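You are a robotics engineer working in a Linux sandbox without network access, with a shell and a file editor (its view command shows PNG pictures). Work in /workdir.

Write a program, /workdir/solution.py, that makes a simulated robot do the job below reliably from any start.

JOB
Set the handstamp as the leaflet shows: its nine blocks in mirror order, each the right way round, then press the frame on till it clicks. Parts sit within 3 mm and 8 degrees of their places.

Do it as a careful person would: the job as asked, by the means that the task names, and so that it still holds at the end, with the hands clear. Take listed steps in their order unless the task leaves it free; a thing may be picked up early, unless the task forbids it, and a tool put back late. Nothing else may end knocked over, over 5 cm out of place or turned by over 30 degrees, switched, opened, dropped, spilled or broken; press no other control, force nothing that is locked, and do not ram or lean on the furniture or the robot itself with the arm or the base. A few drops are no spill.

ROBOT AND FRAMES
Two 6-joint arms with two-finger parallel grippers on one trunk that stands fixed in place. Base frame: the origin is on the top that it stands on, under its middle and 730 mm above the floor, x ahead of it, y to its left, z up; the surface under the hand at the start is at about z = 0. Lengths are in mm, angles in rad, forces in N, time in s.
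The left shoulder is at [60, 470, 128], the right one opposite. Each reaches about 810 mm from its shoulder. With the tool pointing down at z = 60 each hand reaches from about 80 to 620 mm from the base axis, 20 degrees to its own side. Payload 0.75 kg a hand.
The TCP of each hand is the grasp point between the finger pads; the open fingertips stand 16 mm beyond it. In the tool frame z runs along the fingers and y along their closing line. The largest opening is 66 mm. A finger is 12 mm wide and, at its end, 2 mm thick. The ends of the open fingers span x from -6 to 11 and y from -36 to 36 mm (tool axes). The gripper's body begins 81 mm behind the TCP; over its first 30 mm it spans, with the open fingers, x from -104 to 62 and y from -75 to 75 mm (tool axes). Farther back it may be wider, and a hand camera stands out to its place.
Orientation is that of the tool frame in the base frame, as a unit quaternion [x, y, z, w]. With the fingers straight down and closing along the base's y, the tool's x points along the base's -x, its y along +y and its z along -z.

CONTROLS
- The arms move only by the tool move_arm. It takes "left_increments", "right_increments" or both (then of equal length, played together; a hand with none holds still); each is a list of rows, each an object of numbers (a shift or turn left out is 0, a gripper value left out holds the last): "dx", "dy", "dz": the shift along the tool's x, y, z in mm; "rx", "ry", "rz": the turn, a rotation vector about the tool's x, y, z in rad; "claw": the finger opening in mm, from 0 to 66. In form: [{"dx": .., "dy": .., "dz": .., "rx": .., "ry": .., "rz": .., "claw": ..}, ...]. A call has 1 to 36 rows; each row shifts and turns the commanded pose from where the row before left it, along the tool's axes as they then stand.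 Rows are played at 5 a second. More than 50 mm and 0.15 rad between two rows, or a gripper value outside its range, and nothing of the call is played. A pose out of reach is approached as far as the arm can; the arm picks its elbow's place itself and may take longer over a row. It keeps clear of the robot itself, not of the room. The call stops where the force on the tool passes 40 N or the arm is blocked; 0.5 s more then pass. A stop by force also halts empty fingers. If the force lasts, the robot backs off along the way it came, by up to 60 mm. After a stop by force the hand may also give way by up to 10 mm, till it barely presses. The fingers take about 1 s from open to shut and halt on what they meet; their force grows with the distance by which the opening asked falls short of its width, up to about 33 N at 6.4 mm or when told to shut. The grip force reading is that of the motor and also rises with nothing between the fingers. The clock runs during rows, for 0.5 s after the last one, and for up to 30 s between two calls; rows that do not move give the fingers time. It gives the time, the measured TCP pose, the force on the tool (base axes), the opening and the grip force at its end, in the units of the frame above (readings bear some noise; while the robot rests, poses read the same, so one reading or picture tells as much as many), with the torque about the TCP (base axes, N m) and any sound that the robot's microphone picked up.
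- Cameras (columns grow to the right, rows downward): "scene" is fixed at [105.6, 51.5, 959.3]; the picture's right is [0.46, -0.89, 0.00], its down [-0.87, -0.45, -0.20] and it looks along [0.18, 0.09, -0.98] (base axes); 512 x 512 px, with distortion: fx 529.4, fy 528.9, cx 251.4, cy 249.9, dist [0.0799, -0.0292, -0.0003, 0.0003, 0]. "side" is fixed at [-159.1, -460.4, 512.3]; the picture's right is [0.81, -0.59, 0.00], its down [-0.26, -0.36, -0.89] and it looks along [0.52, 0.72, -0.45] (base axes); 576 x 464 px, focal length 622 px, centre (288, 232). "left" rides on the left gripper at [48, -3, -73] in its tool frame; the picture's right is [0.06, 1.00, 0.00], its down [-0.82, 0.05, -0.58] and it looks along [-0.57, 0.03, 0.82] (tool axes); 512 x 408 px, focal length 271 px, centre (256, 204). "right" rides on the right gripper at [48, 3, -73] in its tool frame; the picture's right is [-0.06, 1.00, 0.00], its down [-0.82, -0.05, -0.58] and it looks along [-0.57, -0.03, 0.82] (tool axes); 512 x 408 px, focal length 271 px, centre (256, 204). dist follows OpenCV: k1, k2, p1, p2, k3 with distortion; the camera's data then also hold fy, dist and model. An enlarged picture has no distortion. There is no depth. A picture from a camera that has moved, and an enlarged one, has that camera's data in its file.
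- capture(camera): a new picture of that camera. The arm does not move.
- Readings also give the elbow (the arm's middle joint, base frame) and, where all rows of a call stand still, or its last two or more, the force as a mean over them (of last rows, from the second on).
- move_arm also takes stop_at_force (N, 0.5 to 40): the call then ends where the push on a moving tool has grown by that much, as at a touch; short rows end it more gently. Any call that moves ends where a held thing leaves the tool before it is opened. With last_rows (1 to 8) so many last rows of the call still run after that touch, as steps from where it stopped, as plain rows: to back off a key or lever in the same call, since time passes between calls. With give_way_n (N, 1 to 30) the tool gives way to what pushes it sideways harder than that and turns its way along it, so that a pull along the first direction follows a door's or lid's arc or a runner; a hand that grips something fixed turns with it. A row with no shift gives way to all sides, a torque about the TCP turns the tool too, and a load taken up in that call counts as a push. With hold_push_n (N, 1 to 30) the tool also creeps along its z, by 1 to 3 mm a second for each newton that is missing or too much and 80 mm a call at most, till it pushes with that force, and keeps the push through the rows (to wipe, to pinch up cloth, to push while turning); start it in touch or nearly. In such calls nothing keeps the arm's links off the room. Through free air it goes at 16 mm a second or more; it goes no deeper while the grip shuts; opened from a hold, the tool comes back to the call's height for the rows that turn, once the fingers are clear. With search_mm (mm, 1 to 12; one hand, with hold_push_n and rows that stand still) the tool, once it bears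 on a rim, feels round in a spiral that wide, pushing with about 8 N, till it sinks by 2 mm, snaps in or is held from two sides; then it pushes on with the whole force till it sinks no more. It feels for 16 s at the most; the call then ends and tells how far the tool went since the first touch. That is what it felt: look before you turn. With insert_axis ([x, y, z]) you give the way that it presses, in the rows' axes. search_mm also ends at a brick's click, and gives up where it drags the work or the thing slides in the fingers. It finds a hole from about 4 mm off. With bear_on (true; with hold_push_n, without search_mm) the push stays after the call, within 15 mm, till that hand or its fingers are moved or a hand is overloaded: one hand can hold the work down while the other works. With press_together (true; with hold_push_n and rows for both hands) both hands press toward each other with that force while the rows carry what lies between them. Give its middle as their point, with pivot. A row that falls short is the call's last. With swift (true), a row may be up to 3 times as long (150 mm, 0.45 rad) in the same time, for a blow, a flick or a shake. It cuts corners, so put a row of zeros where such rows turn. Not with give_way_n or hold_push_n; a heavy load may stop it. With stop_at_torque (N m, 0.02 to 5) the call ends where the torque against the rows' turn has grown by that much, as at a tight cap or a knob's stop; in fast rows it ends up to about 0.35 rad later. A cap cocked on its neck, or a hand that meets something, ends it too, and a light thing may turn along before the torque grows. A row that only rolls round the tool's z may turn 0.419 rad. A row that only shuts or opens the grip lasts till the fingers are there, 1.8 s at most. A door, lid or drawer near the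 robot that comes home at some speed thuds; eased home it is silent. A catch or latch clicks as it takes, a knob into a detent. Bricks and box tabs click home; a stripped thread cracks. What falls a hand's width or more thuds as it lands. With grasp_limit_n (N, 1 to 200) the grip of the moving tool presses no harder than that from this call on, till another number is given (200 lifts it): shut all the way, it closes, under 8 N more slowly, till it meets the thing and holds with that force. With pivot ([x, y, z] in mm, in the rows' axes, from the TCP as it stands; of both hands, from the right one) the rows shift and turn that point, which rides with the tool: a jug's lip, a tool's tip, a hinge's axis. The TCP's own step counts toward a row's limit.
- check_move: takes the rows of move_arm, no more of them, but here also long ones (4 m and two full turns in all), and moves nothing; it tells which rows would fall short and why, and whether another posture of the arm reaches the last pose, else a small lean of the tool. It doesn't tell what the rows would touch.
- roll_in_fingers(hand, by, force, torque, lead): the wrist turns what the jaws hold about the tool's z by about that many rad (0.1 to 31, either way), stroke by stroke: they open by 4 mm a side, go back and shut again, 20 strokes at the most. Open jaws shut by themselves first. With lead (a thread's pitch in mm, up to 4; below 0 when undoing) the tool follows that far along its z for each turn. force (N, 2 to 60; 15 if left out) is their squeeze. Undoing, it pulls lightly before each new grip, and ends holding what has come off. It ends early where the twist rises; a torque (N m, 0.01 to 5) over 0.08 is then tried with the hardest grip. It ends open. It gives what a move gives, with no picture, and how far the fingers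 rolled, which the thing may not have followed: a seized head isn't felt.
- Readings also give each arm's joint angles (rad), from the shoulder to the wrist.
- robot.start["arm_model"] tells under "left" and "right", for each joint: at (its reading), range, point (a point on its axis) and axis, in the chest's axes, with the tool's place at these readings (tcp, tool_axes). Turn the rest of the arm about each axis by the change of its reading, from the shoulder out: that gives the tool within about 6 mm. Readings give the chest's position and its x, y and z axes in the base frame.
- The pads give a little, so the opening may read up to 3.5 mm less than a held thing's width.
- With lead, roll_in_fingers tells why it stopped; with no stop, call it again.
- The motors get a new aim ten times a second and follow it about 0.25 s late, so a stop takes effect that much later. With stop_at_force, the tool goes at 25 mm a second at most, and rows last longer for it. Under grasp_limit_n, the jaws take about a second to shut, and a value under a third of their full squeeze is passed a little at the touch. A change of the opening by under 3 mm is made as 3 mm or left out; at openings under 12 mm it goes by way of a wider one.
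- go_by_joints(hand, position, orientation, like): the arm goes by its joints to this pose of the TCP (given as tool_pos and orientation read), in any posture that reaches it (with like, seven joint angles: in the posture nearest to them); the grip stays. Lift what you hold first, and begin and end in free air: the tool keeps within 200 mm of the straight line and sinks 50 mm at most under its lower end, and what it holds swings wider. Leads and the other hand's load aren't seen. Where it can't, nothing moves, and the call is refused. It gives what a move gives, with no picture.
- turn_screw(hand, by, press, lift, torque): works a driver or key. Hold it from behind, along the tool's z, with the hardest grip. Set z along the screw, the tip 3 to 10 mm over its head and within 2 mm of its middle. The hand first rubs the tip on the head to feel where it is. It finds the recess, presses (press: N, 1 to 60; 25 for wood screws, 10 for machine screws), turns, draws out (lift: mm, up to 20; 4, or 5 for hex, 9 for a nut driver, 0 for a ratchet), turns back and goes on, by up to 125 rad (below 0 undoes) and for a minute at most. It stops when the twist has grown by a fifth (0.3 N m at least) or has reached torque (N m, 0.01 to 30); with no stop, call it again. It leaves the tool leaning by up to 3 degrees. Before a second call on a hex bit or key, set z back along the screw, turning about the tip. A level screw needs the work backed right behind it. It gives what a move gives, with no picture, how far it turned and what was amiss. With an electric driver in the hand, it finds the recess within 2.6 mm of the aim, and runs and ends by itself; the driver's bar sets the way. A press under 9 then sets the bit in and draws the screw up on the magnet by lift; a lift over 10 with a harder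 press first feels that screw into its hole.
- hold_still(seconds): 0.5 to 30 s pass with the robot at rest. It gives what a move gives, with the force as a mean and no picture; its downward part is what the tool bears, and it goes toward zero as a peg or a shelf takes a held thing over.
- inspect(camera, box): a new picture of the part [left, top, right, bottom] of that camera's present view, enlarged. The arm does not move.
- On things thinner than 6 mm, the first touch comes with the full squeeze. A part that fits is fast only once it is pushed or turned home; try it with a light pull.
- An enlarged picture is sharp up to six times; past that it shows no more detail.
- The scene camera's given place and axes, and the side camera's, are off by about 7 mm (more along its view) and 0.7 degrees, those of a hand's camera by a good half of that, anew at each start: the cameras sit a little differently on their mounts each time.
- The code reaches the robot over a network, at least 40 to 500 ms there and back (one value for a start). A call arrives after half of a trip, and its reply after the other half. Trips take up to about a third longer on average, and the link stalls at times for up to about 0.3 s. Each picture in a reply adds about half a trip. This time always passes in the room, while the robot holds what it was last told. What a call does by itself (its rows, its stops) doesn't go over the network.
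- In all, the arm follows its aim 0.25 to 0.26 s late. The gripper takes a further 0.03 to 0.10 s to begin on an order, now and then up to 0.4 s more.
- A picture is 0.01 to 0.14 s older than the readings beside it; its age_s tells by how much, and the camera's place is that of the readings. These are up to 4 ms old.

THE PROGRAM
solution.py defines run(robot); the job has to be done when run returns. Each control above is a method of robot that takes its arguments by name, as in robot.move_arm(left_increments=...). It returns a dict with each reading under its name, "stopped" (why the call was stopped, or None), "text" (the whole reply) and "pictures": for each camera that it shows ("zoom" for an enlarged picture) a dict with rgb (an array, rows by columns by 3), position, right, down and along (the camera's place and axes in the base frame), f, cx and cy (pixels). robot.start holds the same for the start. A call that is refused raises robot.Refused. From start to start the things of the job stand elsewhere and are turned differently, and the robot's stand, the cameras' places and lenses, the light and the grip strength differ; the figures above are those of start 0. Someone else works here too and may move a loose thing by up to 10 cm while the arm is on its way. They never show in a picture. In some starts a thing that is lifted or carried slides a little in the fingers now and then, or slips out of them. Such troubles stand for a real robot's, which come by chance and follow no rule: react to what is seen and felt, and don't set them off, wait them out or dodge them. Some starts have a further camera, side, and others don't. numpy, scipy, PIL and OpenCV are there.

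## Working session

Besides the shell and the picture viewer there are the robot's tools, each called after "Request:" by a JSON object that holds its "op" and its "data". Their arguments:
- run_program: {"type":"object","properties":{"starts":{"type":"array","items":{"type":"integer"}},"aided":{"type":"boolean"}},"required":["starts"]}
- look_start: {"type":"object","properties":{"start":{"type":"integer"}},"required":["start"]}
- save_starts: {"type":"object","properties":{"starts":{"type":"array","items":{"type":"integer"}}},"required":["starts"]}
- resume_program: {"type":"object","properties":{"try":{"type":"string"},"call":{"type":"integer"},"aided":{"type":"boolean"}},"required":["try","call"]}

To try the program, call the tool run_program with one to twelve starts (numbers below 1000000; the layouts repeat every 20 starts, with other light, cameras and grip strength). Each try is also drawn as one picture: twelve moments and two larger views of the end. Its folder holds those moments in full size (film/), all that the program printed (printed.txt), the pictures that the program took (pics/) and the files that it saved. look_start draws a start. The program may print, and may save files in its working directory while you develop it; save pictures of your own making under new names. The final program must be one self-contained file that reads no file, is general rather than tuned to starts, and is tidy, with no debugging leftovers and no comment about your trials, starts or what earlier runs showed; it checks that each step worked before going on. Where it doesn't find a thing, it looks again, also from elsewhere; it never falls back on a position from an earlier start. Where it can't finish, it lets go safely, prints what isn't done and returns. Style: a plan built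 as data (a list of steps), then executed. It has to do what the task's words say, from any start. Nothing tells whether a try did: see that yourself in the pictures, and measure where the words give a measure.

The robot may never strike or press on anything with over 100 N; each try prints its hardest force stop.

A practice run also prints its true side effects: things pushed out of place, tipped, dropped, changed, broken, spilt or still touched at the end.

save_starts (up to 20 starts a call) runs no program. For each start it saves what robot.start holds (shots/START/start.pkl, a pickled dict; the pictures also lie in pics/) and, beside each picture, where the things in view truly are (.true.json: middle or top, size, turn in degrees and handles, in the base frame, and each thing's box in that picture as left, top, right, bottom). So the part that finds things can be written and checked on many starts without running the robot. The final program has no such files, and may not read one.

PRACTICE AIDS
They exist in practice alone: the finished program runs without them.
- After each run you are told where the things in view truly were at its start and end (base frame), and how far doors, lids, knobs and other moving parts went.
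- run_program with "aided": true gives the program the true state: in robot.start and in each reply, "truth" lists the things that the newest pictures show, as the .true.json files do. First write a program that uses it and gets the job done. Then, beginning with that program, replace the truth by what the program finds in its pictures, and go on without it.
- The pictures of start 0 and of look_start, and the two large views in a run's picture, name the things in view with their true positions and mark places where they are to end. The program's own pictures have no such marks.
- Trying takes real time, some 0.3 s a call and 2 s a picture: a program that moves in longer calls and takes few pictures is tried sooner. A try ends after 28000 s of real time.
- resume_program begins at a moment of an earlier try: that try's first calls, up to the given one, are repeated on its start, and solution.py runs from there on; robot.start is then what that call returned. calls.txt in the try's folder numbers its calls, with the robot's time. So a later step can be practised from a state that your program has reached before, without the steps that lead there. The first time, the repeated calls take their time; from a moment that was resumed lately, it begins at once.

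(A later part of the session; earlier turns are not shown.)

View /workdir/v/a.png

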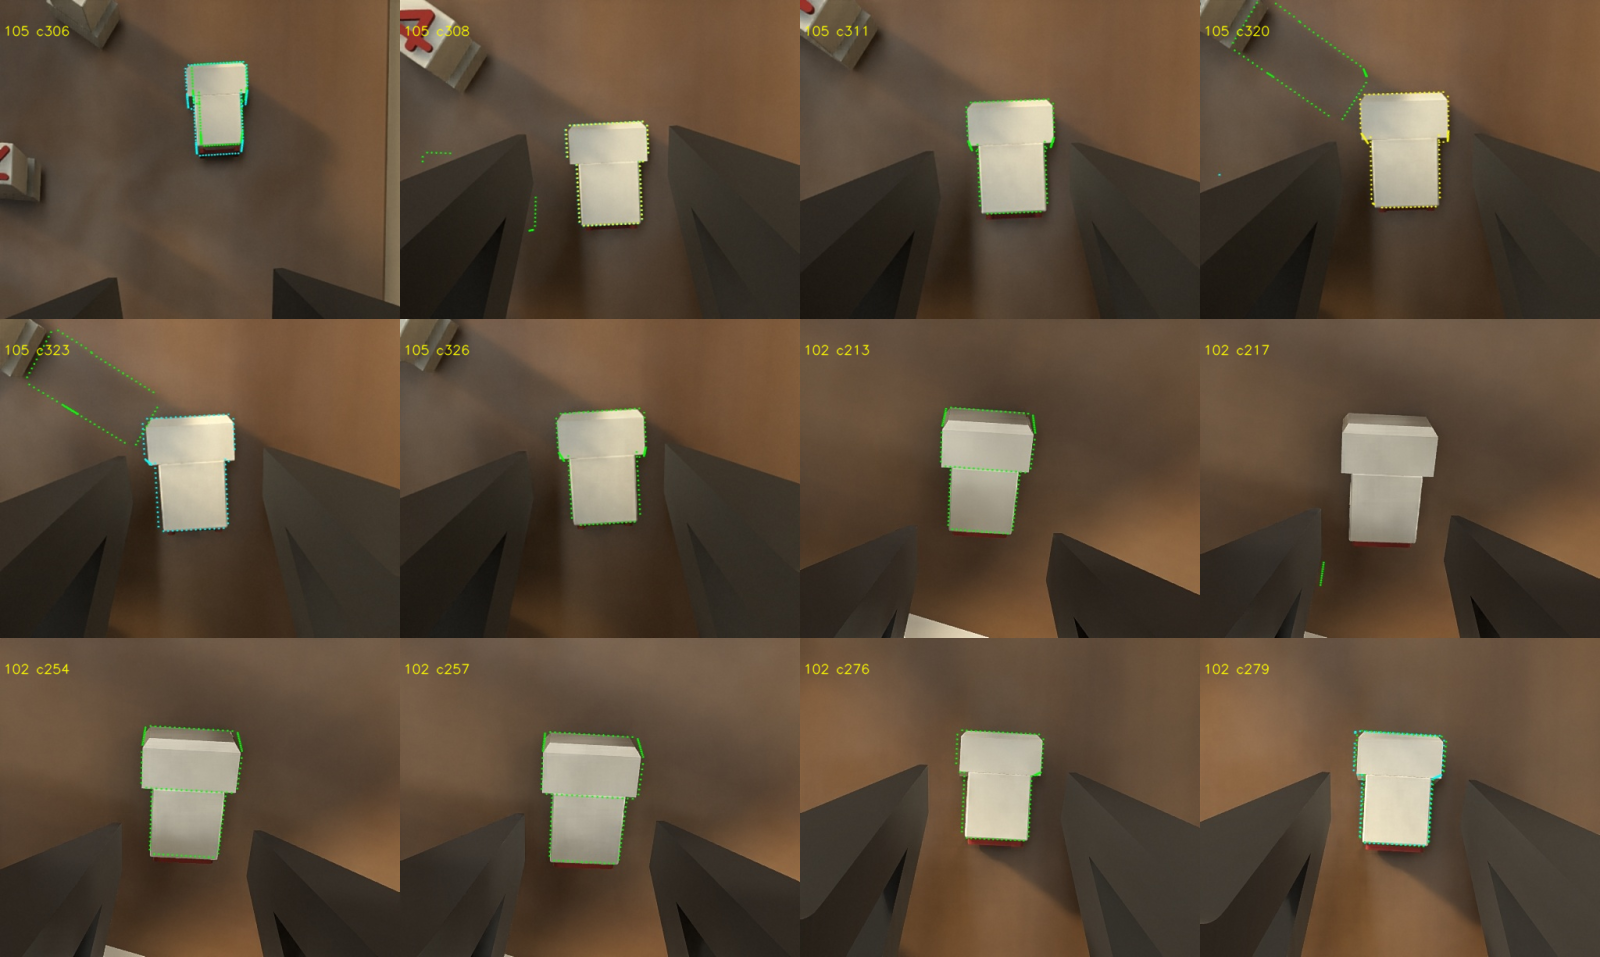

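View /workdir/v/b.png

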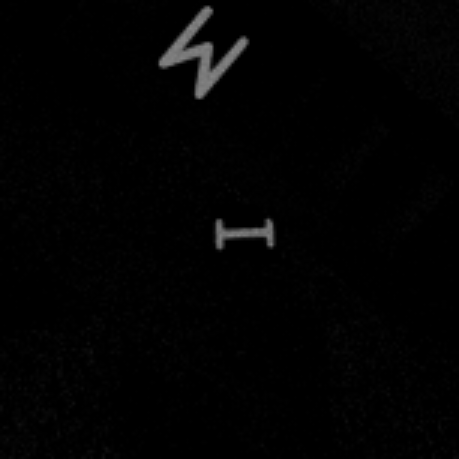

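```bash
cd /workdir && ls && wc -l src/*.py && cat build.py && cat drop.py && cat src/a_geom.py src/b_models.py
```

```text
an1.py
an2.py
an3.py
an4.py
an5.py
blind.py
blockfit.pkl
build.py
cal.py
cal_block.py
cal_finger.py
cal_holder.py
debug.py
dev.py
drop.py
e1.py
e2.py
e3.py
e4.py
e5.py
e6.py
e7.py
e8.py
e9.py
ed.py
el.npy
fitblock.py
fitframe.py
fitholder.py
hc
holderfit.pkl
hooks.py
kin.py
lib0.py
mont.py
pics
probe.py
runs
shots
solution.py
src
src_024
src_027
st.py
start0
t1.py
t_cue.py
t_el.py
t_fall.py
t_find.py
t_fr.py
t_g.py
t_h.py
t_h2.py
t_hold.py
t_hold2.py
t_hold3.py
t_plan.py
t_right.py
t_roll.py
t_row.py
t_sb.py
t_scene.py
t_slide.py
t_x.py
v
vis0.py
x_rep.py
xs.py
  120 src/a_geom.py
  279 src/b_models.py
  196 src/c_fit.py
  266 src/d_arm.py
  221 src/e_find.py
  663 src/f_job.py
   35 src/g_plan.py
 1780 total
import glob,sys,pickle,zlib,base64,numpy as np
src="\n\n".join(open(f).read().strip("\n")+"\n" for f in sorted(glob.glob('/workdir/src/*.py')))
if 'final' not in sys.argv:
    hooks=open('/workdir/hooks.py').read()+"".join(open(f).read() for f in sys.argv[1:] if f.endswith('.py'))
    blob=''
    for a in sys.argv[1:]:
        if ':' in a:
            run,call=a.split(':');d=glob.glob(f'/workdir/runs/{run}*')[0]
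            start=pickle.load(open(d+'/replies.pkl','rb'))[2]
            for p in start['pictures'].values(): p['rgb']=np.zeros_like(p['rgb'])
            blob=base64.b64encode(zlib.compress(pickle.dumps((start,pickle.load(open(d+'/state%04d.pkl'%int(call),'rb')),int(call))))).decode()
    src+="\nHOOKS = %r\nRESUME = %r\n"%(hooks,blob)+open('/workdir/debug.py').read()
compile(src,'solution.py','exec')
open('/workdir/solution.py','w').write(src)
_bring = Job.bring; DROPPED = set()
def bring_drop(job, arm, place, *fitting):
    glyph = job.load
    if glyph in DROPPED or glyph not in "MINT4": return _bring(job, arm, place, *fitting)
    DROPPED.add(glyph)
    rng = np.random.default_rng(ord(glyph) + int(abs(job.bench.holder[1, 3]) * 10))
    job.lift(arm); here = arm.tool; goal = place(); t = 1.0 if glyph in "N" else rng.uniform(0.0, 0.5)
    mid = shift(*((goal - here)[:2, 3] * t)) @ here
    if reaches(arm, mid): arm.move(mid)
    if t < 1:
        for k in range(8):
            tilted = about(arm.tool[:3, 3], 0.6 * unit(np.r_[rng.normal(size=2), 0])) @ shift(z=-40) @ arm.tool
            if reaches(arm, tilted): arm.move(tilted); break
    else: arm.move(shift(z=-20) @ arm.tool, claw=19, pace=8)
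    arm.grip(22); arm.grip(0); log("DROP", glyph, round(t, 2))
    raise Stopped("test drop")
Job.bring = bring_drop
PLAN[8:] = [("end", Job.survey)]
"""Sets the handstamp to print MINT 47238 and presses its retaining frame on.

The scene camera finds the parts roughly. Every grasp and every insertion is then steered
with the hand's own camera, by fitting edge models of the parts to its pictures.
Lengths are in mm, poses are 4x4 matrices in the base frame.
"""
import collections
import contextlib
import copy
import functools
import itertools

import cv2
import numpy as np
from scipy.ndimage import gaussian_filter1d
from scipy.spatial.transform import Rotation


class Setback(Exception):
    """A step did not work out."""


class Stopped(Setback):
    """A move has met something, or what the hand held has left it."""


class Slid(Setback):
    """The part has moved in the fingers."""


# ---------------------------------------------------------------- poses


def rot(vector):
    return Rotation.from_rotvec(np.array(vector, float)).as_matrix()


def rotvec(matrix):
    return Rotation.from_matrix(matrix[:3, :3]).as_rotvec()


def pose(place=(0, 0, 0), turn=None):
    T = np.eye(4)
    T[:3, 3] = place
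    if turn is not None:
        T[:3, :3] = turn
    return T


def shift(x=0.0, y=0.0, z=0.0):
    return pose((x, y, z))


def spin(yaw):
    return pose(turn=rot((0, 0, yaw)))


def inv(T):
    return pose(-T[:3, :3].T @ T[:3, 3], T[:3, :3].T)


def apply(T, points):
    return np.asarray(points, float) @ T[:3, :3].T + T[:3, 3]


def about(point, turn):
    """A turn about a point."""
    return pose(point, rot(turn)) @ pose(np.negative(point))


def gap(T, goal):
    """The shift and the turn, in base axes, that bring a pose to the goal."""
    return np.r_[goal[:3, 3] - T[:3, 3], rotvec(goal[:3, :3] @ T[:3, :3].T)]


def yaw_of(T):
    return np.arctan2(T[1, 0], T[0, 0])


def lean_of(T):
    return np.arccos(T[2, 2].clip(-1, 1))


def levelled(T):
    return pose(T[:3, 3]) @ spin(yaw_of(T))


def at_height(T, z):
    return shift(z=z - T[2, 3]) @ T


def around(T, half, low=0.0, high=0.0):
    """The corners of a box about a pose."""
    return apply(T, grid((-half[0], half[0]), (-half[1], half[1]), (low, high)))


def wrap(angle):
    return (angle + np.pi) % (2 * np.pi) - np.pi


def unit(v):
    return v / (np.linalg.norm(v, axis=-1, keepdims=True) + 1e-12)


def norm(v):
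    return float(np.linalg.norm(v))


def grid(*axes):
    """All combinations of the given values, one to a row."""
    return np.stack(np.meshgrid(*axes, indexing="ij"), -1).reshape(-1, len(axes)).astype(float)


def span(half, step):
    return np.arange(-half, half + step / 2, step)


UP = np.array([0.0, 0.0, 1.0])
DOWNWARD = pose(turn=np.diag([-1.0, 1.0, -1.0]))

# ---------------------------------------------------------------- models of the parts

TEXT = "MINT47238"
BOARD, BOARD_Z = (360.0, 120.0), 10.0

# A block's origin is the middle of its sole; y points to the top of its glyph.
FOOT = (6.0, 9.5, 8.2)
STEM = (6.0, 7.42, 23.6)
STEM_ROUNDING = 0.47
GLYPH_TOP = 25.1
FALLEN_MIDDLE = 15.0    # the origin of one that lies on its side is on the ground, this far from its sole
STROKE = 0.84
W, H = 3.95, 5.63
LOOP = [(1.94, 0), (W, 1.76), (W, 3.87), (1.94, H), (-1.94, H), (-W, 3.87), (-W, 1.76), (-1.94, 0), (1.94, 0)]
GLYPHS = {
    "M": [[(-W, -H), (-W, H), (0, -0.75), (W, H), (W, -H)]],
    "I": [[(-2.5, H), (2.5, H)], [(0, H), (0, -H)], [(-2.5, -H), (2.5, -H)]],
    "N": [[(-W, H), (-W, -H), (W, H), (W, -H)]],
    "T": [[(-W, H), (W, H)], [(0, H), (0, -H)]],
    "4": [[(-1.98, -H), (-1.98, H), (W, -2.5), (-W, -2.5)]],
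    "7": [[(W, H), (-W, H), (1.32, -H)]],
    "2": [[(W, 3.9), (1.97, H), (-1.97, H), (-W, 3.9), (-W, 1.8), (W, -H), (-W, -H)]],
    "3": [[(3.9, 4.2), (2.1, H), (-2, H), (-3.8, 3.95), (-3.8, 1.7), (-2.04, 0.1), (0.7, 0.15)],
          [(-2.04, 0.1), (-W, -1.66), (-W, -3.9), (-2, -H), (2.06, -H), (3.9, -4.2)]],
    "8": [LOOP, [(x, -y) for x, y in LOOP]],
    "K": [[(W, H), (W, -H)], [(-W, H), (3.85, -0.94)], [(1.37, 1.18), (-W, -H)]],
    "A": [[(-W, -H), (0, H), (W, -H)], [(-2.57, -2.25), (2.57, -2.25)]],
    "6": [[(-2.3, H), (0.42, H), (W, 1.95), (W, -3.83), (1.96, -H), (-1.96, -H), (-W, -3.83),
           (-W, -0.92), (-1.91, 0.97), (W, 0.97)]],
}
SAME_BOTH_WAYS = "IN8"

# The holder's origin is the middle of its top face; x runs to the right as seen from its red mark.
HOLDER_Z = 60.0
HOLDER = (88.75, 18.0, 11.0)
POCKET = (6.5, 10.0, 8.0)
POCKET_X = {glyph: 63.75 - 15.0 * k - 7.5 * (k > 3) for k, glyph in enumerate(TEXT)}
ROW_TOP = GLYPH_TOP - POCKET[2]
PIN_X, PIN_RADIUS, PIN_TOP = 80.75, 3.0, 8.0
CRADLE = (95.5, 25.0)
CRADLE_TOP = -6.0
BOARD_ON_HOLDER = shift(0, 60, BOARD_Z - HOLDER_Z)

# The frame's origin is the middle of its underside.
FRAME = (88.75, 18.0, 8.5)
WINDOW = (71.25, 8.0)
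FRAME_ROUNDING = 0.3
FRAME_REST = 2.0

# A finger in the tool's axes: its end, and how each face leans for a mm back from the end.
TIP_Z = 16.0
TIP_X = (-1.8, 7.85)
TIP_THICKNESS = 1.73
LEAN = {"far": 0.348, "near": 0.25, "inner": 0.094, "outer": 0.385}

# The colour that falls off from the inside of an edge to its outside; ANY takes every contrast.
ANY, RED, PALE, DARK = (0, 0, 0), (1, -2, 1), (0, 0, 1.7), (-0.6, -0.6, -0.6)
EDGE = np.dtype([("at", float, 3), ("way", float, 3), ("a", float, 3), ("b", float, 3),
                 ("cue", float, 3), ("rounding", float), ("crease", float), ("weight", float)])


def edge_points(at, way, a, b, cue=ANY, rounding=0.0, crease=0.0, weight=1.0):
    """Points on an edge between faces with normals a and b.

    The edge counts as an outline, and with the share `crease` also where both faces show.
    """
    edges = np.zeros(len(at), EDGE)
    for name, value in zip(EDGE.names, (at, way, a, b, cue, rounding, crease, weight)):
        edges[name] = value
    return edges


def line(start, end, a, b, step=1.0, trim=1.0, **kind):
    start, end = np.array(start, float), np.array(end, float)
    length, way = norm(end - start), unit(end - start)
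    along = np.linspace(trim, length - trim, max(2, round((length - 2 * trim) / step) + 1))
    return edge_points(start + along[:, None] * way, way, a, b, **kind)


def corners(half):
    x, y = half[:2]
    return [((x, y), (0, 1, 0)), ((-x, y), (-1, 0, 0)), ((-x, -y), (0, -1, 0)), ((x, -y), (1, 0, 0))]


def rim(half, z, facing, x=0.0, hollow=False, **kind):
    """The four level edges of a box, or of an opening, whose level face looks up (1) or down (-1)."""
    c = corners(half)
    return np.concatenate([
        line((c[i][0][0] + x, c[i][0][1], z), (c[i - 3][0][0] + x, c[i - 3][0][1], z),
             np.multiply(c[i][1], -1 if hollow else 1), facing * UP, **kind) for i in range(4)])


def posts(half, z0, z1, **kind):
    c = corners(half)
    return np.concatenate([line((*c[i][0], z0), (*c[i][0], z1), c[i][1], c[i - 1][1], **kind)
                           for i in range(4)])


def box(low, high):
    """A convex solid: rows (normal, offset), with normal . point <= offset inside."""
    return np.c_[np.vstack([np.eye(3), -np.eye(3)]), np.r_[high, np.negative(low)]]


def slab(half, z0, z1, x=0.0, y=0.0):
    return box((x - half[0], y - half[1], z0), (x + half[0], y + half[1], z1))


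def placed(T, solids, grow=0.0):
    out = []
    for solid in solids:
        normals = solid[:, :3] @ T[:3, :3].T
        out.append(np.c_[normals, solid[:, 3] + normals @ T[:3, 3] + grow])
    return out


def room_at(points, solids):
    """How far each point at least is from the solids."""
    return np.min([(points @ solid[:, :3].T - solid[:, 3]).max(1) for solid in solids], 0)


def hidden(eye, points, solids):
    """Which of the points lie behind or in one of the solids."""
    out = np.zeros(len(points), bool)
    for solid in solids:
        rate = (points - eye) @ solid[:, :3].T
        t = (solid[:, 3] - solid[:, :3] @ eye) / np.where(abs(rate) < 1e-9, 1e-9, rate)
        enter = np.where(rate <= -1e-9, t, 0).max(1)
        out |= enter < np.where(rate > -1e-9, t, 1).min(1).clip(max=1)
    return out


def stroke_distance(glyph, xy):
    best = np.full(xy.shape[:-1], np.inf)
    for stroke in GLYPHS[glyph]:
        for p, q in zip(np.array(stroke[:-1], float), np.array(stroke[1:], float)):
            t = ((xy - p) @ (q - p) / ((q - p) @ (q - p))).clip(0, 1)
            best = np.minimum(best, np.linalg.norm(xy - p - t[..., None] * (q - p), axis=-1))
    return best


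def glyph_edges(glyph):
    spine, out = [], []
    around = np.arange(10) * np.pi / 5 + 0.3
    for stroke in GLYPHS[glyph]:
        stroke = np.array(stroke, float)
        for p, q in zip(stroke[:-1], stroke[1:]):
            count = max(2, round(norm(q - p) / 0.8))
            for t, side in grid((np.arange(count) + 0.5) / count, (-1, 1)):
                spine.append(p + t * (q - p))
                out.append(side * unit(q - p)[::-1] * (-1, 1))
        for p in stroke:
            spine += [p] * len(around)
            out += list(np.c_[np.cos(around), np.sin(around)])
    spine, out = np.array(spine), np.array(out)
    free = stroke_distance(glyph, spine + out * (STROKE + 0.7)) > STROKE + 0.68
    at, out = (spine + out * STROKE)[free], np.pad(out[free], ((0, 0), (0, 1)))
    return np.concatenate([
        edge_points(np.c_[at, np.full(len(at), z)], np.cross(UP, out), out, facing * UP, cue=RED, weight=0.6)
        for z, facing in ((GLYPH_TOP, 1), (STEM[2], -1))])


class Model:
    """Edges to look for, the solids that hide them, and the point that the fit turns about."""

    def __init__(self, edges, solids=(), middle=(0, 0, 0), blend=0.0):
        self.edges, self.solids = np.concatenate(edges), list(solids)
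        self.middle, self.blend = np.array(middle, float), blend

    def moved(self, T):
        edges = self.edges.copy()
        edges["at"] = apply(T, edges["at"])
        for name in ("way", "a", "b"):
            edges[name] = edges[name] @ T[:3, :3].T
        return Model([edges], placed(T, self.solids), apply(T, self.middle))


BLOCK_SOLIDS = [slab(FOOT, 0, FOOT[2]), slab(STEM, 0, STEM[2])]
HOLDER_SOLIDS = [slab(CRADLE, -HOLDER_Z, CRADLE_TOP), slab(HOLDER, -HOLDER[2], 0)]
PIN_SOLIDS = [slab((PIN_RADIUS + 0.5,) * 2, 0, PIN_TOP + 0.5, x) for x in (-PIN_X, PIN_X)]
ROW_SOLIDS = [slab(STEM, 0, STEM[2] - POCKET[2], x) for x in POCKET_X.values()]


def block_model(glyph, cue):
    edges = [rim(FOOT, 0, -1, cue=cue), rim(FOOT, FOOT[2], 1, cue=cue), posts(FOOT, 0, FOOT[2], cue=cue),
             rim(STEM, STEM[2], 1, cue=cue, rounding=STEM_ROUNDING),
             posts(STEM, FOOT[2], STEM[2], cue=cue, rounding=STEM_ROUNDING)]
    return Model(edges + ([glyph_edges(glyph)] if glyph else []), BLOCK_SOLIDS, (0, 0, 15))


def fallen_models():
    """A block on its wide side and one on its narrow side, each with its head toward x."""
    for yaw, tilt in ((0, 0), (np.pi / 2, np.arctan2(FOOT[1] - STEM[1], STEM[2] - FOOT[2]))):
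        T = pose(turn=rot((0, np.pi / 2 + tilt, 0))) @ spin(yaw) @ shift(z=-FALLEN_MIDDLE)
        yield block_model(None, ANY).moved(shift(z=-around(T, FOOT, 0, FOOT[2])[:, 2].min()) @ T)


def glyph_model(glyph):
    return Model([glyph_edges(glyph)], BLOCK_SOLIDS, (0, 0, GLYPH_TOP))


def row_edges(glyphs):
    """The tops of these blocks as they stand in the holder."""
    edges = []
    for glyph in glyphs:
        edges += [glyph_edges(glyph), rim(STEM, STEM[2], 1, cue=PALE, rounding=STEM_ROUNDING)]
        for part in edges[-2:]:
            part["at"] += (POCKET_X[glyph], 0, -POCKET[2])
    return edges


def row_model():
    return Model(row_edges(TEXT), ROW_SOLIDS, (0, 0, ROW_TOP))


def holder_model(filled=(), cue=ANY, pockets=True, sides=False, glyphs=()):
    """The holder with blocks in the filled pockets: its top's outline, and whichever other edges are asked for."""
    edges = [rim(HOLDER, 0, 1, step=1.5, cue=cue, crease=0.3), *row_edges(glyphs)]
    edges += [rim(POCKET, 0, 1, x, hollow=True, crease=0.4)
              for glyph, x in POCKET_X.items() if pockets and glyph not in filled]
    edges += [line((-55, y, -HOLDER[2]), (55, y, -HOLDER[2]), (0, np.sign(y), 0), -UP, step=3.0, cue=cue)
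              for y in (HOLDER[1], -HOLDER[1]) if pockets or sides]
    row = [slab(STEM, 0, STEM[2] - POCKET[2], POCKET_X[glyph]) if glyph in glyphs else
           slab(np.add(STEM, 1), 0, ROW_TOP + 1, POCKET_X[glyph]) for glyph in filled]
    return Model(edges, PIN_SOLIDS + row, blend=0.2 * pockets)


FRAME_SOLIDS = [
    *(slab((FRAME[0] - 1, (FRAME[1] - WINDOW[1]) / 2), 0, FRAME[2], y=s * (FRAME[1] + WINDOW[1]) / 2) for s in (1, -1)),
    *(slab(((FRAME[0] - WINDOW[0]) / 2, FRAME[1] - 1), 0, FRAME[2], x=s * (FRAME[0] + WINDOW[0]) / 2) for s in (1, -1))]


def frame_model():
    edges = []
    for z, facing in ((0, -1), (FRAME[2], 1)):
        edges += [rim(FRAME, z, facing, step=1.5, trim=4.0, rounding=FRAME_ROUNDING, crease=0.4),
                  rim(WINDOW, z, facing, hollow=True, step=1.5, rounding=FRAME_ROUNDING, crease=0.4)]
    return Model(edges, FRAME_SOLIDS, (0, 0, FRAME[2] / 2))


def finger_solids(opening):
    def face(normal, point):
        normal = unit(np.array(normal, float))
        return np.r_[normal, normal @ point]

    solids = []
    for side in (1, -1):
        y = side * opening / 2
        solids.append(np.array([
            face((0, 0, 1), (0, 0, TIP_Z)), face((0, 0, -1), (0, 0, -60)),
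            face((-1, 0, LEAN["far"]), (TIP_X[0], 0, TIP_Z)), face((1, 0, LEAN["near"]), (TIP_X[1], 0, TIP_Z)),
            face((0, -side, -LEAN["inner"]), (0, y, TIP_Z)),
            face((0, side, LEAN["outer"]), (0, y + side * TIP_THICKNESS, TIP_Z))]))
    return solids


def hand_points(opening):
    """Points on the outside of the fingers, the camera and the gripper's body."""
    back, across, side, outer = grid(np.arange(0, 64, 3), np.linspace(0, 1, 5), (-1, 1), (0, 1)).T
    x = (1 - across) * (TIP_X[0] - LEAN["far"] * back) + across * (TIP_X[1] + LEAN["near"] * back)
    y = side * (opening / 2 + np.where(outer, TIP_THICKNESS + LEAN["outer"] * back, LEAN["inner"] * back))
    body = grid(np.linspace(-104, 62, 15), np.linspace(-75, 75, 13), (-81, -111))
    camera = grid((32, 48, 64), (-18, 0, 18), (-66,))
    return np.vstack([np.c_[x, y, TIP_Z - back], camera, body])


def finger_model(opening):
    edges = []
    for side in (1, -1):
        y = side * opening / 2
        far, near = np.array([TIP_X[0], y, TIP_Z]), np.array([TIP_X[1], y, TIP_Z])
        outer, inward = near + (0, side * TIP_THICKNESS, 0), (0, -side, 0)
        edges += [
            line(far, near, inward, UP, step=0.5, cue=DARK),
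            line(far, far + 22 * np.array([-LEAN["far"], side * LEAN["inner"], -1]),
                 inward, (-1, 0, LEAN["far"]), cue=DARK),
            line(outer, outer + 18 * np.array([LEAN["near"], side * LEAN["outer"], -1]),
                 (1, 0, LEAN["near"]), (0, side, LEAN["outer"]), cue=DARK)]
    return Model(edges, middle=(0, 0, TIP_Z))
```

```bash
cd /workdir && cat src/c_fit.py
```

```text
# ---------------------------------------------------------------- pictures and model fitting


class Shot:
    """A picture without distortion, its camera, and the solids that are known to block its view."""

    def __init__(self, picture):
        self.image = np.asarray(picture["rgb"], np.float32)
        axes = np.c_[picture["right"], picture["down"], picture["along"]]
        self.pose = pose(picture["position"], Rotation.from_matrix(axes).as_matrix())
        self.f, self.centre = picture["f"], np.array([picture["cx"], picture["cy"]])
        self.size = np.array(self.image.shape[1::-1])
        self.screens = []

    @property
    def eye(self):
        return self.pose[:3, 3]

    def pixel(self, points):
        local = apply(inv(self.pose), points)
        return self.f * local[..., :2] / np.maximum(local[..., 2:], 1.0) + self.centre

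    def on_plane(self, pixels, T):
        """Where the rays of these pixels meet the xy plane of pose T, in T's axes."""
        flat = (np.asarray(pixels, float) - self.centre) / self.f
        rays = np.concatenate([flat, np.ones_like(flat[..., :1])], -1) @ (T[:3, :3].T @ self.pose[:3, :3]).T
        eye = apply(inv(T), self.eye)
        return eye - rays * (eye[2] / rays[..., 2:])

    def at_level(self, T, z):
        """The level pose at this height that shows in the same place as T."""
        return shift(*self.on_plane(self.pixel(T[:3, 3]), shift(z=z))[:2], z) @ spin(yaw_of(T))

    def shows(self, pixels, margin=0.0):
        return ((pixels > margin) & (pixels < self.size - margin)).all(-1)

    def scale(self, point):
        """Pixels to the mm at that point."""
        return self.f / max(apply(inv(self.pose), point)[2], 1.0)

    def read(self, pixels, image=None):
        pixels = (pixels - 0.5).astype(np.float32)
        return cv2.remap(self.image if image is None else image, pixels[..., 0], pixels[..., 1],
                         cv2.INTER_LINEAR, borderMode=cv2.BORDER_REPLICATE)

    def recoloured(self, image):
        other = copy.copy(self)
        other.image = image
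        return other

    def hues(self):
        """The picture without its light and shade."""
        return self.recoloured(100 * (self.image + 12) / (self.image[..., :1] + 12))

    def flatten(self, T, xs, ys, image=None):
        """The picture laid on the xy plane of pose T, indexed [x, y], and where it shows that plane."""
        pixels = self.pixel(apply(T, grid(xs, ys, [0]))).reshape(len(xs), len(ys), 2)
        return self.read(pixels, image), self.shows(pixels)


def redness(rgb):
    log = np.log(rgb + 12.0)
    return log[..., 0] - 2 * log[..., 1] + log[..., 2]


def contrast(slope, cue, colour):
    """How strong an edge is, given the slope of the colour from its inside to its outside."""
    strength = np.where(cue.any(-1), -(slope * cue).sum(-1), np.linalg.norm(slope, axis=-1))
    return np.maximum(strength, 0) / (colour.mean(-1) + 25)


def edges_in_view(shot, model, T, screens=(), margin=3.0):
    """The model's edge points that the picture should show, with their outward ways in the picture."""
    edges, eye = model.edges.copy(), apply(inv(T), shot.eye)
    sight = unit(eye - edges["at"])
    fa, fb = (sight * edges["a"]).sum(1), (sight * edges["b"]).sum(1)
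    outline, crease = fa * fb < 0, (fa > 0) & (fb > 0)
    edges["weight"] *= np.where(outline, 1.0, crease * edges["crease"])
    edges["cue"][crease] = ANY
    outward = unit(edges["a"] * abs(fb)[:, None] + edges["b"] * abs(fa)[:, None])
    keep = (edges["weight"] > 0) & ~hidden(eye, edges["at"], placed(np.eye(4), model.solids, -0.05))
    edges["at"] += edges["rounding"][:, None] * (outward - edges["a"] - edges["b"])
    points = apply(T, edges["at"])
    pixels = shot.pixel(points)
    keep &= shot.shows(pixels, margin) & ~hidden(shot.eye, points, [*shot.screens, *screens])
    edges, points, pixels, outward = edges[keep], points[keep], pixels[keep], outward[keep]
    along = shot.pixel(points + 0.5 * edges["way"] @ T[:3, :3].T) - pixels
    across = unit(along[:, ::-1] * (-1, 1))
    flip = ((shot.pixel(points + 0.5 * outward @ T[:3, :3].T) - pixels) * across).sum(1) < 0
    across[flip] *= -1
    keep = np.linalg.norm(along, axis=1) > 0.08 * shot.scale(apply(T, model.middle))
    return edges[keep], pixels[keep], along[keep], across[keep]


class Sighting:
    """For each edge point in view, the strongest few edges of the picture within reach (mm) of it."""

    def __init__(self, shot, model, T, screens, reach):
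        self.shot = shot
        self.edges, self.pixels, along, self.across = edges_in_view(shot, model, T, screens)
        if not len(self.edges):
            return
        depth = apply(inv(shot.pose) @ T, self.edges["at"])[:, 2]
        self.scale = shot.f / depth
        scale = np.median(self.scale)
        steps = span(np.ceil(reach * scale) + 5, 0.5)
        lines = self.pixels[:, None] + self.across[:, None] * steps[:, None]
        colour = np.mean([shot.read(lines + t * along[:, None]) for t in span(1, 0.5)], 0)
        slope = 2 * gaussian_filter1d(colour, 1.5, axis=1, order=1)
        strength = contrast(slope, self.edges["cue"][:, None], colour)
        if model.blend:
            strength = gaussian_filter1d(strength, 2 * max(model.blend * scale, 1.0), axis=1)
        before, here, after = strength[:, :-2], strength[:, 1:-1], strength[:, 2:]
        peaks = np.where((here > before) & (here >= after) & (abs(steps[1:-1]) < steps[-1] - 2), here, 0)
        exact = steps[1:-1] + 0.25 * (before - after) / np.minimum(before - 2 * here + after, -1e-9)
        best = np.argsort(-peaks, axis=1)[:, :4]
        self.offsets, peaks = np.take_along_axis(exact, best, 1), np.take_along_axis(peaks, best, 1)
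        relative = peaks / (peaks[:, :1] + 1e-9)
        self.trust = ((peaks - 0.008) / (peaks + 0.03)).clip(0) * np.sqrt(relative)

    def misses(self, T, width):
        """Each point's distance (mm) to its likeliest edge, and the trust in that match."""
        moved = ((self.shot.pixel(apply(T, self.edges["at"])) - self.pixels) * self.across).sum(1)
        miss = (self.offsets - moved[:, None]) / self.scale[:, None]
        width = np.maximum(width, 0.6 / self.scale)[:, None]
        trust = self.trust / (1 + (miss / width) ** 2) ** 2
        rows, best = np.arange(len(miss)), trust.argmax(1)
        return miss[rows, best], trust[rows, best]

    def rates(self, T, middle):
        """How far each point moves across its edge (mm) for a shift and a turn of the part."""
        camera = inv(self.shot.pose) @ T
        local = apply(camera, self.edges["at"])
        way = np.c_[self.across, -(self.across * local[:, :2]).sum(1) / local[:, 2]] @ camera[:3, :3]
        return np.c_[way, np.cross(self.edges["at"] - middle, way)]


class Fit:
    """A fitted pose, the share of its edge points that were found, and their number."""

    def __init__(self, T, found=0.0, count=0, red=0.0):
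        self.pose, self.found, self.count, self.red = T, found, count, red


def fit(shots, model, guess, slack, reaches, screens=(), start=None, middle=None):
    """Fits the model's pose to the pictures.

    slack holds how far it may plausibly lie from the guess: along and about the model's x, y and z.
    """
    middle = model.middle if middle is None else np.array(middle, float)
    stiffness = np.diag(1 / np.square(slack))
    T = guess if start is None else start
    for reach in reaches:
        sightings = [s for s in (Sighting(shot, model, T, screens, reach) for shot in shots) if len(s.edges)]
        if not sightings:
            return Fit(guess)
        for width in reach * np.array([0.8, 0.6, 0.45, 0.35]):
            off = inv(T) @ guess
            normal, pull = stiffness.copy(), stiffness @ np.r_[apply(off, middle) - middle, rotvec(off)]
            for s in sightings:
                miss, trust = s.misses(T, width)
                rates = s.rates(T, middle)
                weight = trust * s.edges["weight"] / (0.15 ** 2 + (0.5 / s.scale) ** 2 + (0.3 * width) ** 2)
                normal += rates.T @ (rates * weight[:, None])
                pull += rates.T @ (weight * miss)
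            step = np.linalg.solve(normal, pull)
            T = T @ pose(step[:3]) @ about(middle, step[3:])
    found = np.concatenate([s.misses(T, 0.3)[1] for s in sightings]) > 0.15
    red = (np.concatenate([s.edges["cue"] for s in sightings]) == RED).all(1)
    return Fit(T, found.mean(), int(found.sum()), found[red].mean() if red.any() else 0.0)


def edge_scores(shot, model, poses, moves, screens, blur, most):
    """How well the model's edges show at each of these poses, moved in each of these ways."""
    sigma = max(blur * shot.scale(apply(poses[0], model.middle)), 0.8)
    smooth = cv2.GaussianBlur(shot.image, (0, 0), sigma)
    by_row, by_column = (g * sigma for g in np.gradient(smooth, axis=(0, 1)))
    scores = np.zeros((len(poses), len(moves)))
    for T, row in zip(poses, scores):
        edges, _, _, across = edges_in_view(shot, model, T, screens)
        some = np.linspace(0, len(edges) - 1, min(most, len(edges))).astype(int)
        edges, across = edges[some], across[some].astype(np.float32)
        for part in np.array_split(np.arange(len(moves)), len(moves) // 1500 + 1) if len(edges) else ():
            pixels = shot.pixel(apply(T, edges["at"]) + moves[part, None])
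            slope = shot.read(pixels, by_column) * across[:, :1] + shot.read(pixels, by_row) * across[:, 1:]
            strength = contrast(slope, edges["cue"].astype(np.float32), shot.read(pixels, smooth))
            row[part] = (strength / (strength + 0.08) * shot.shows(pixels)).mean(1)
    return scores


def sweep(shots, model, guess, shifts, turns=(0.0,), screens=(), blur=0.6, most=260, axis=UP):
    """Of the guess shifted and turned in all these ways (in its own axes), the pose that fits best."""
    poses, moves = [guess @ about(model.middle, np.multiply(axis, turn)) for turn in turns], shifts @ guess[:3, :3].T
    scores = sum(edge_scores(shot, model, poses, moves, screens, blur, most) for shot in shots)
    turn, move = np.unravel_index(scores.argmax(), scores.shape)
    return pose(moves[move]) @ poses[turn]
```

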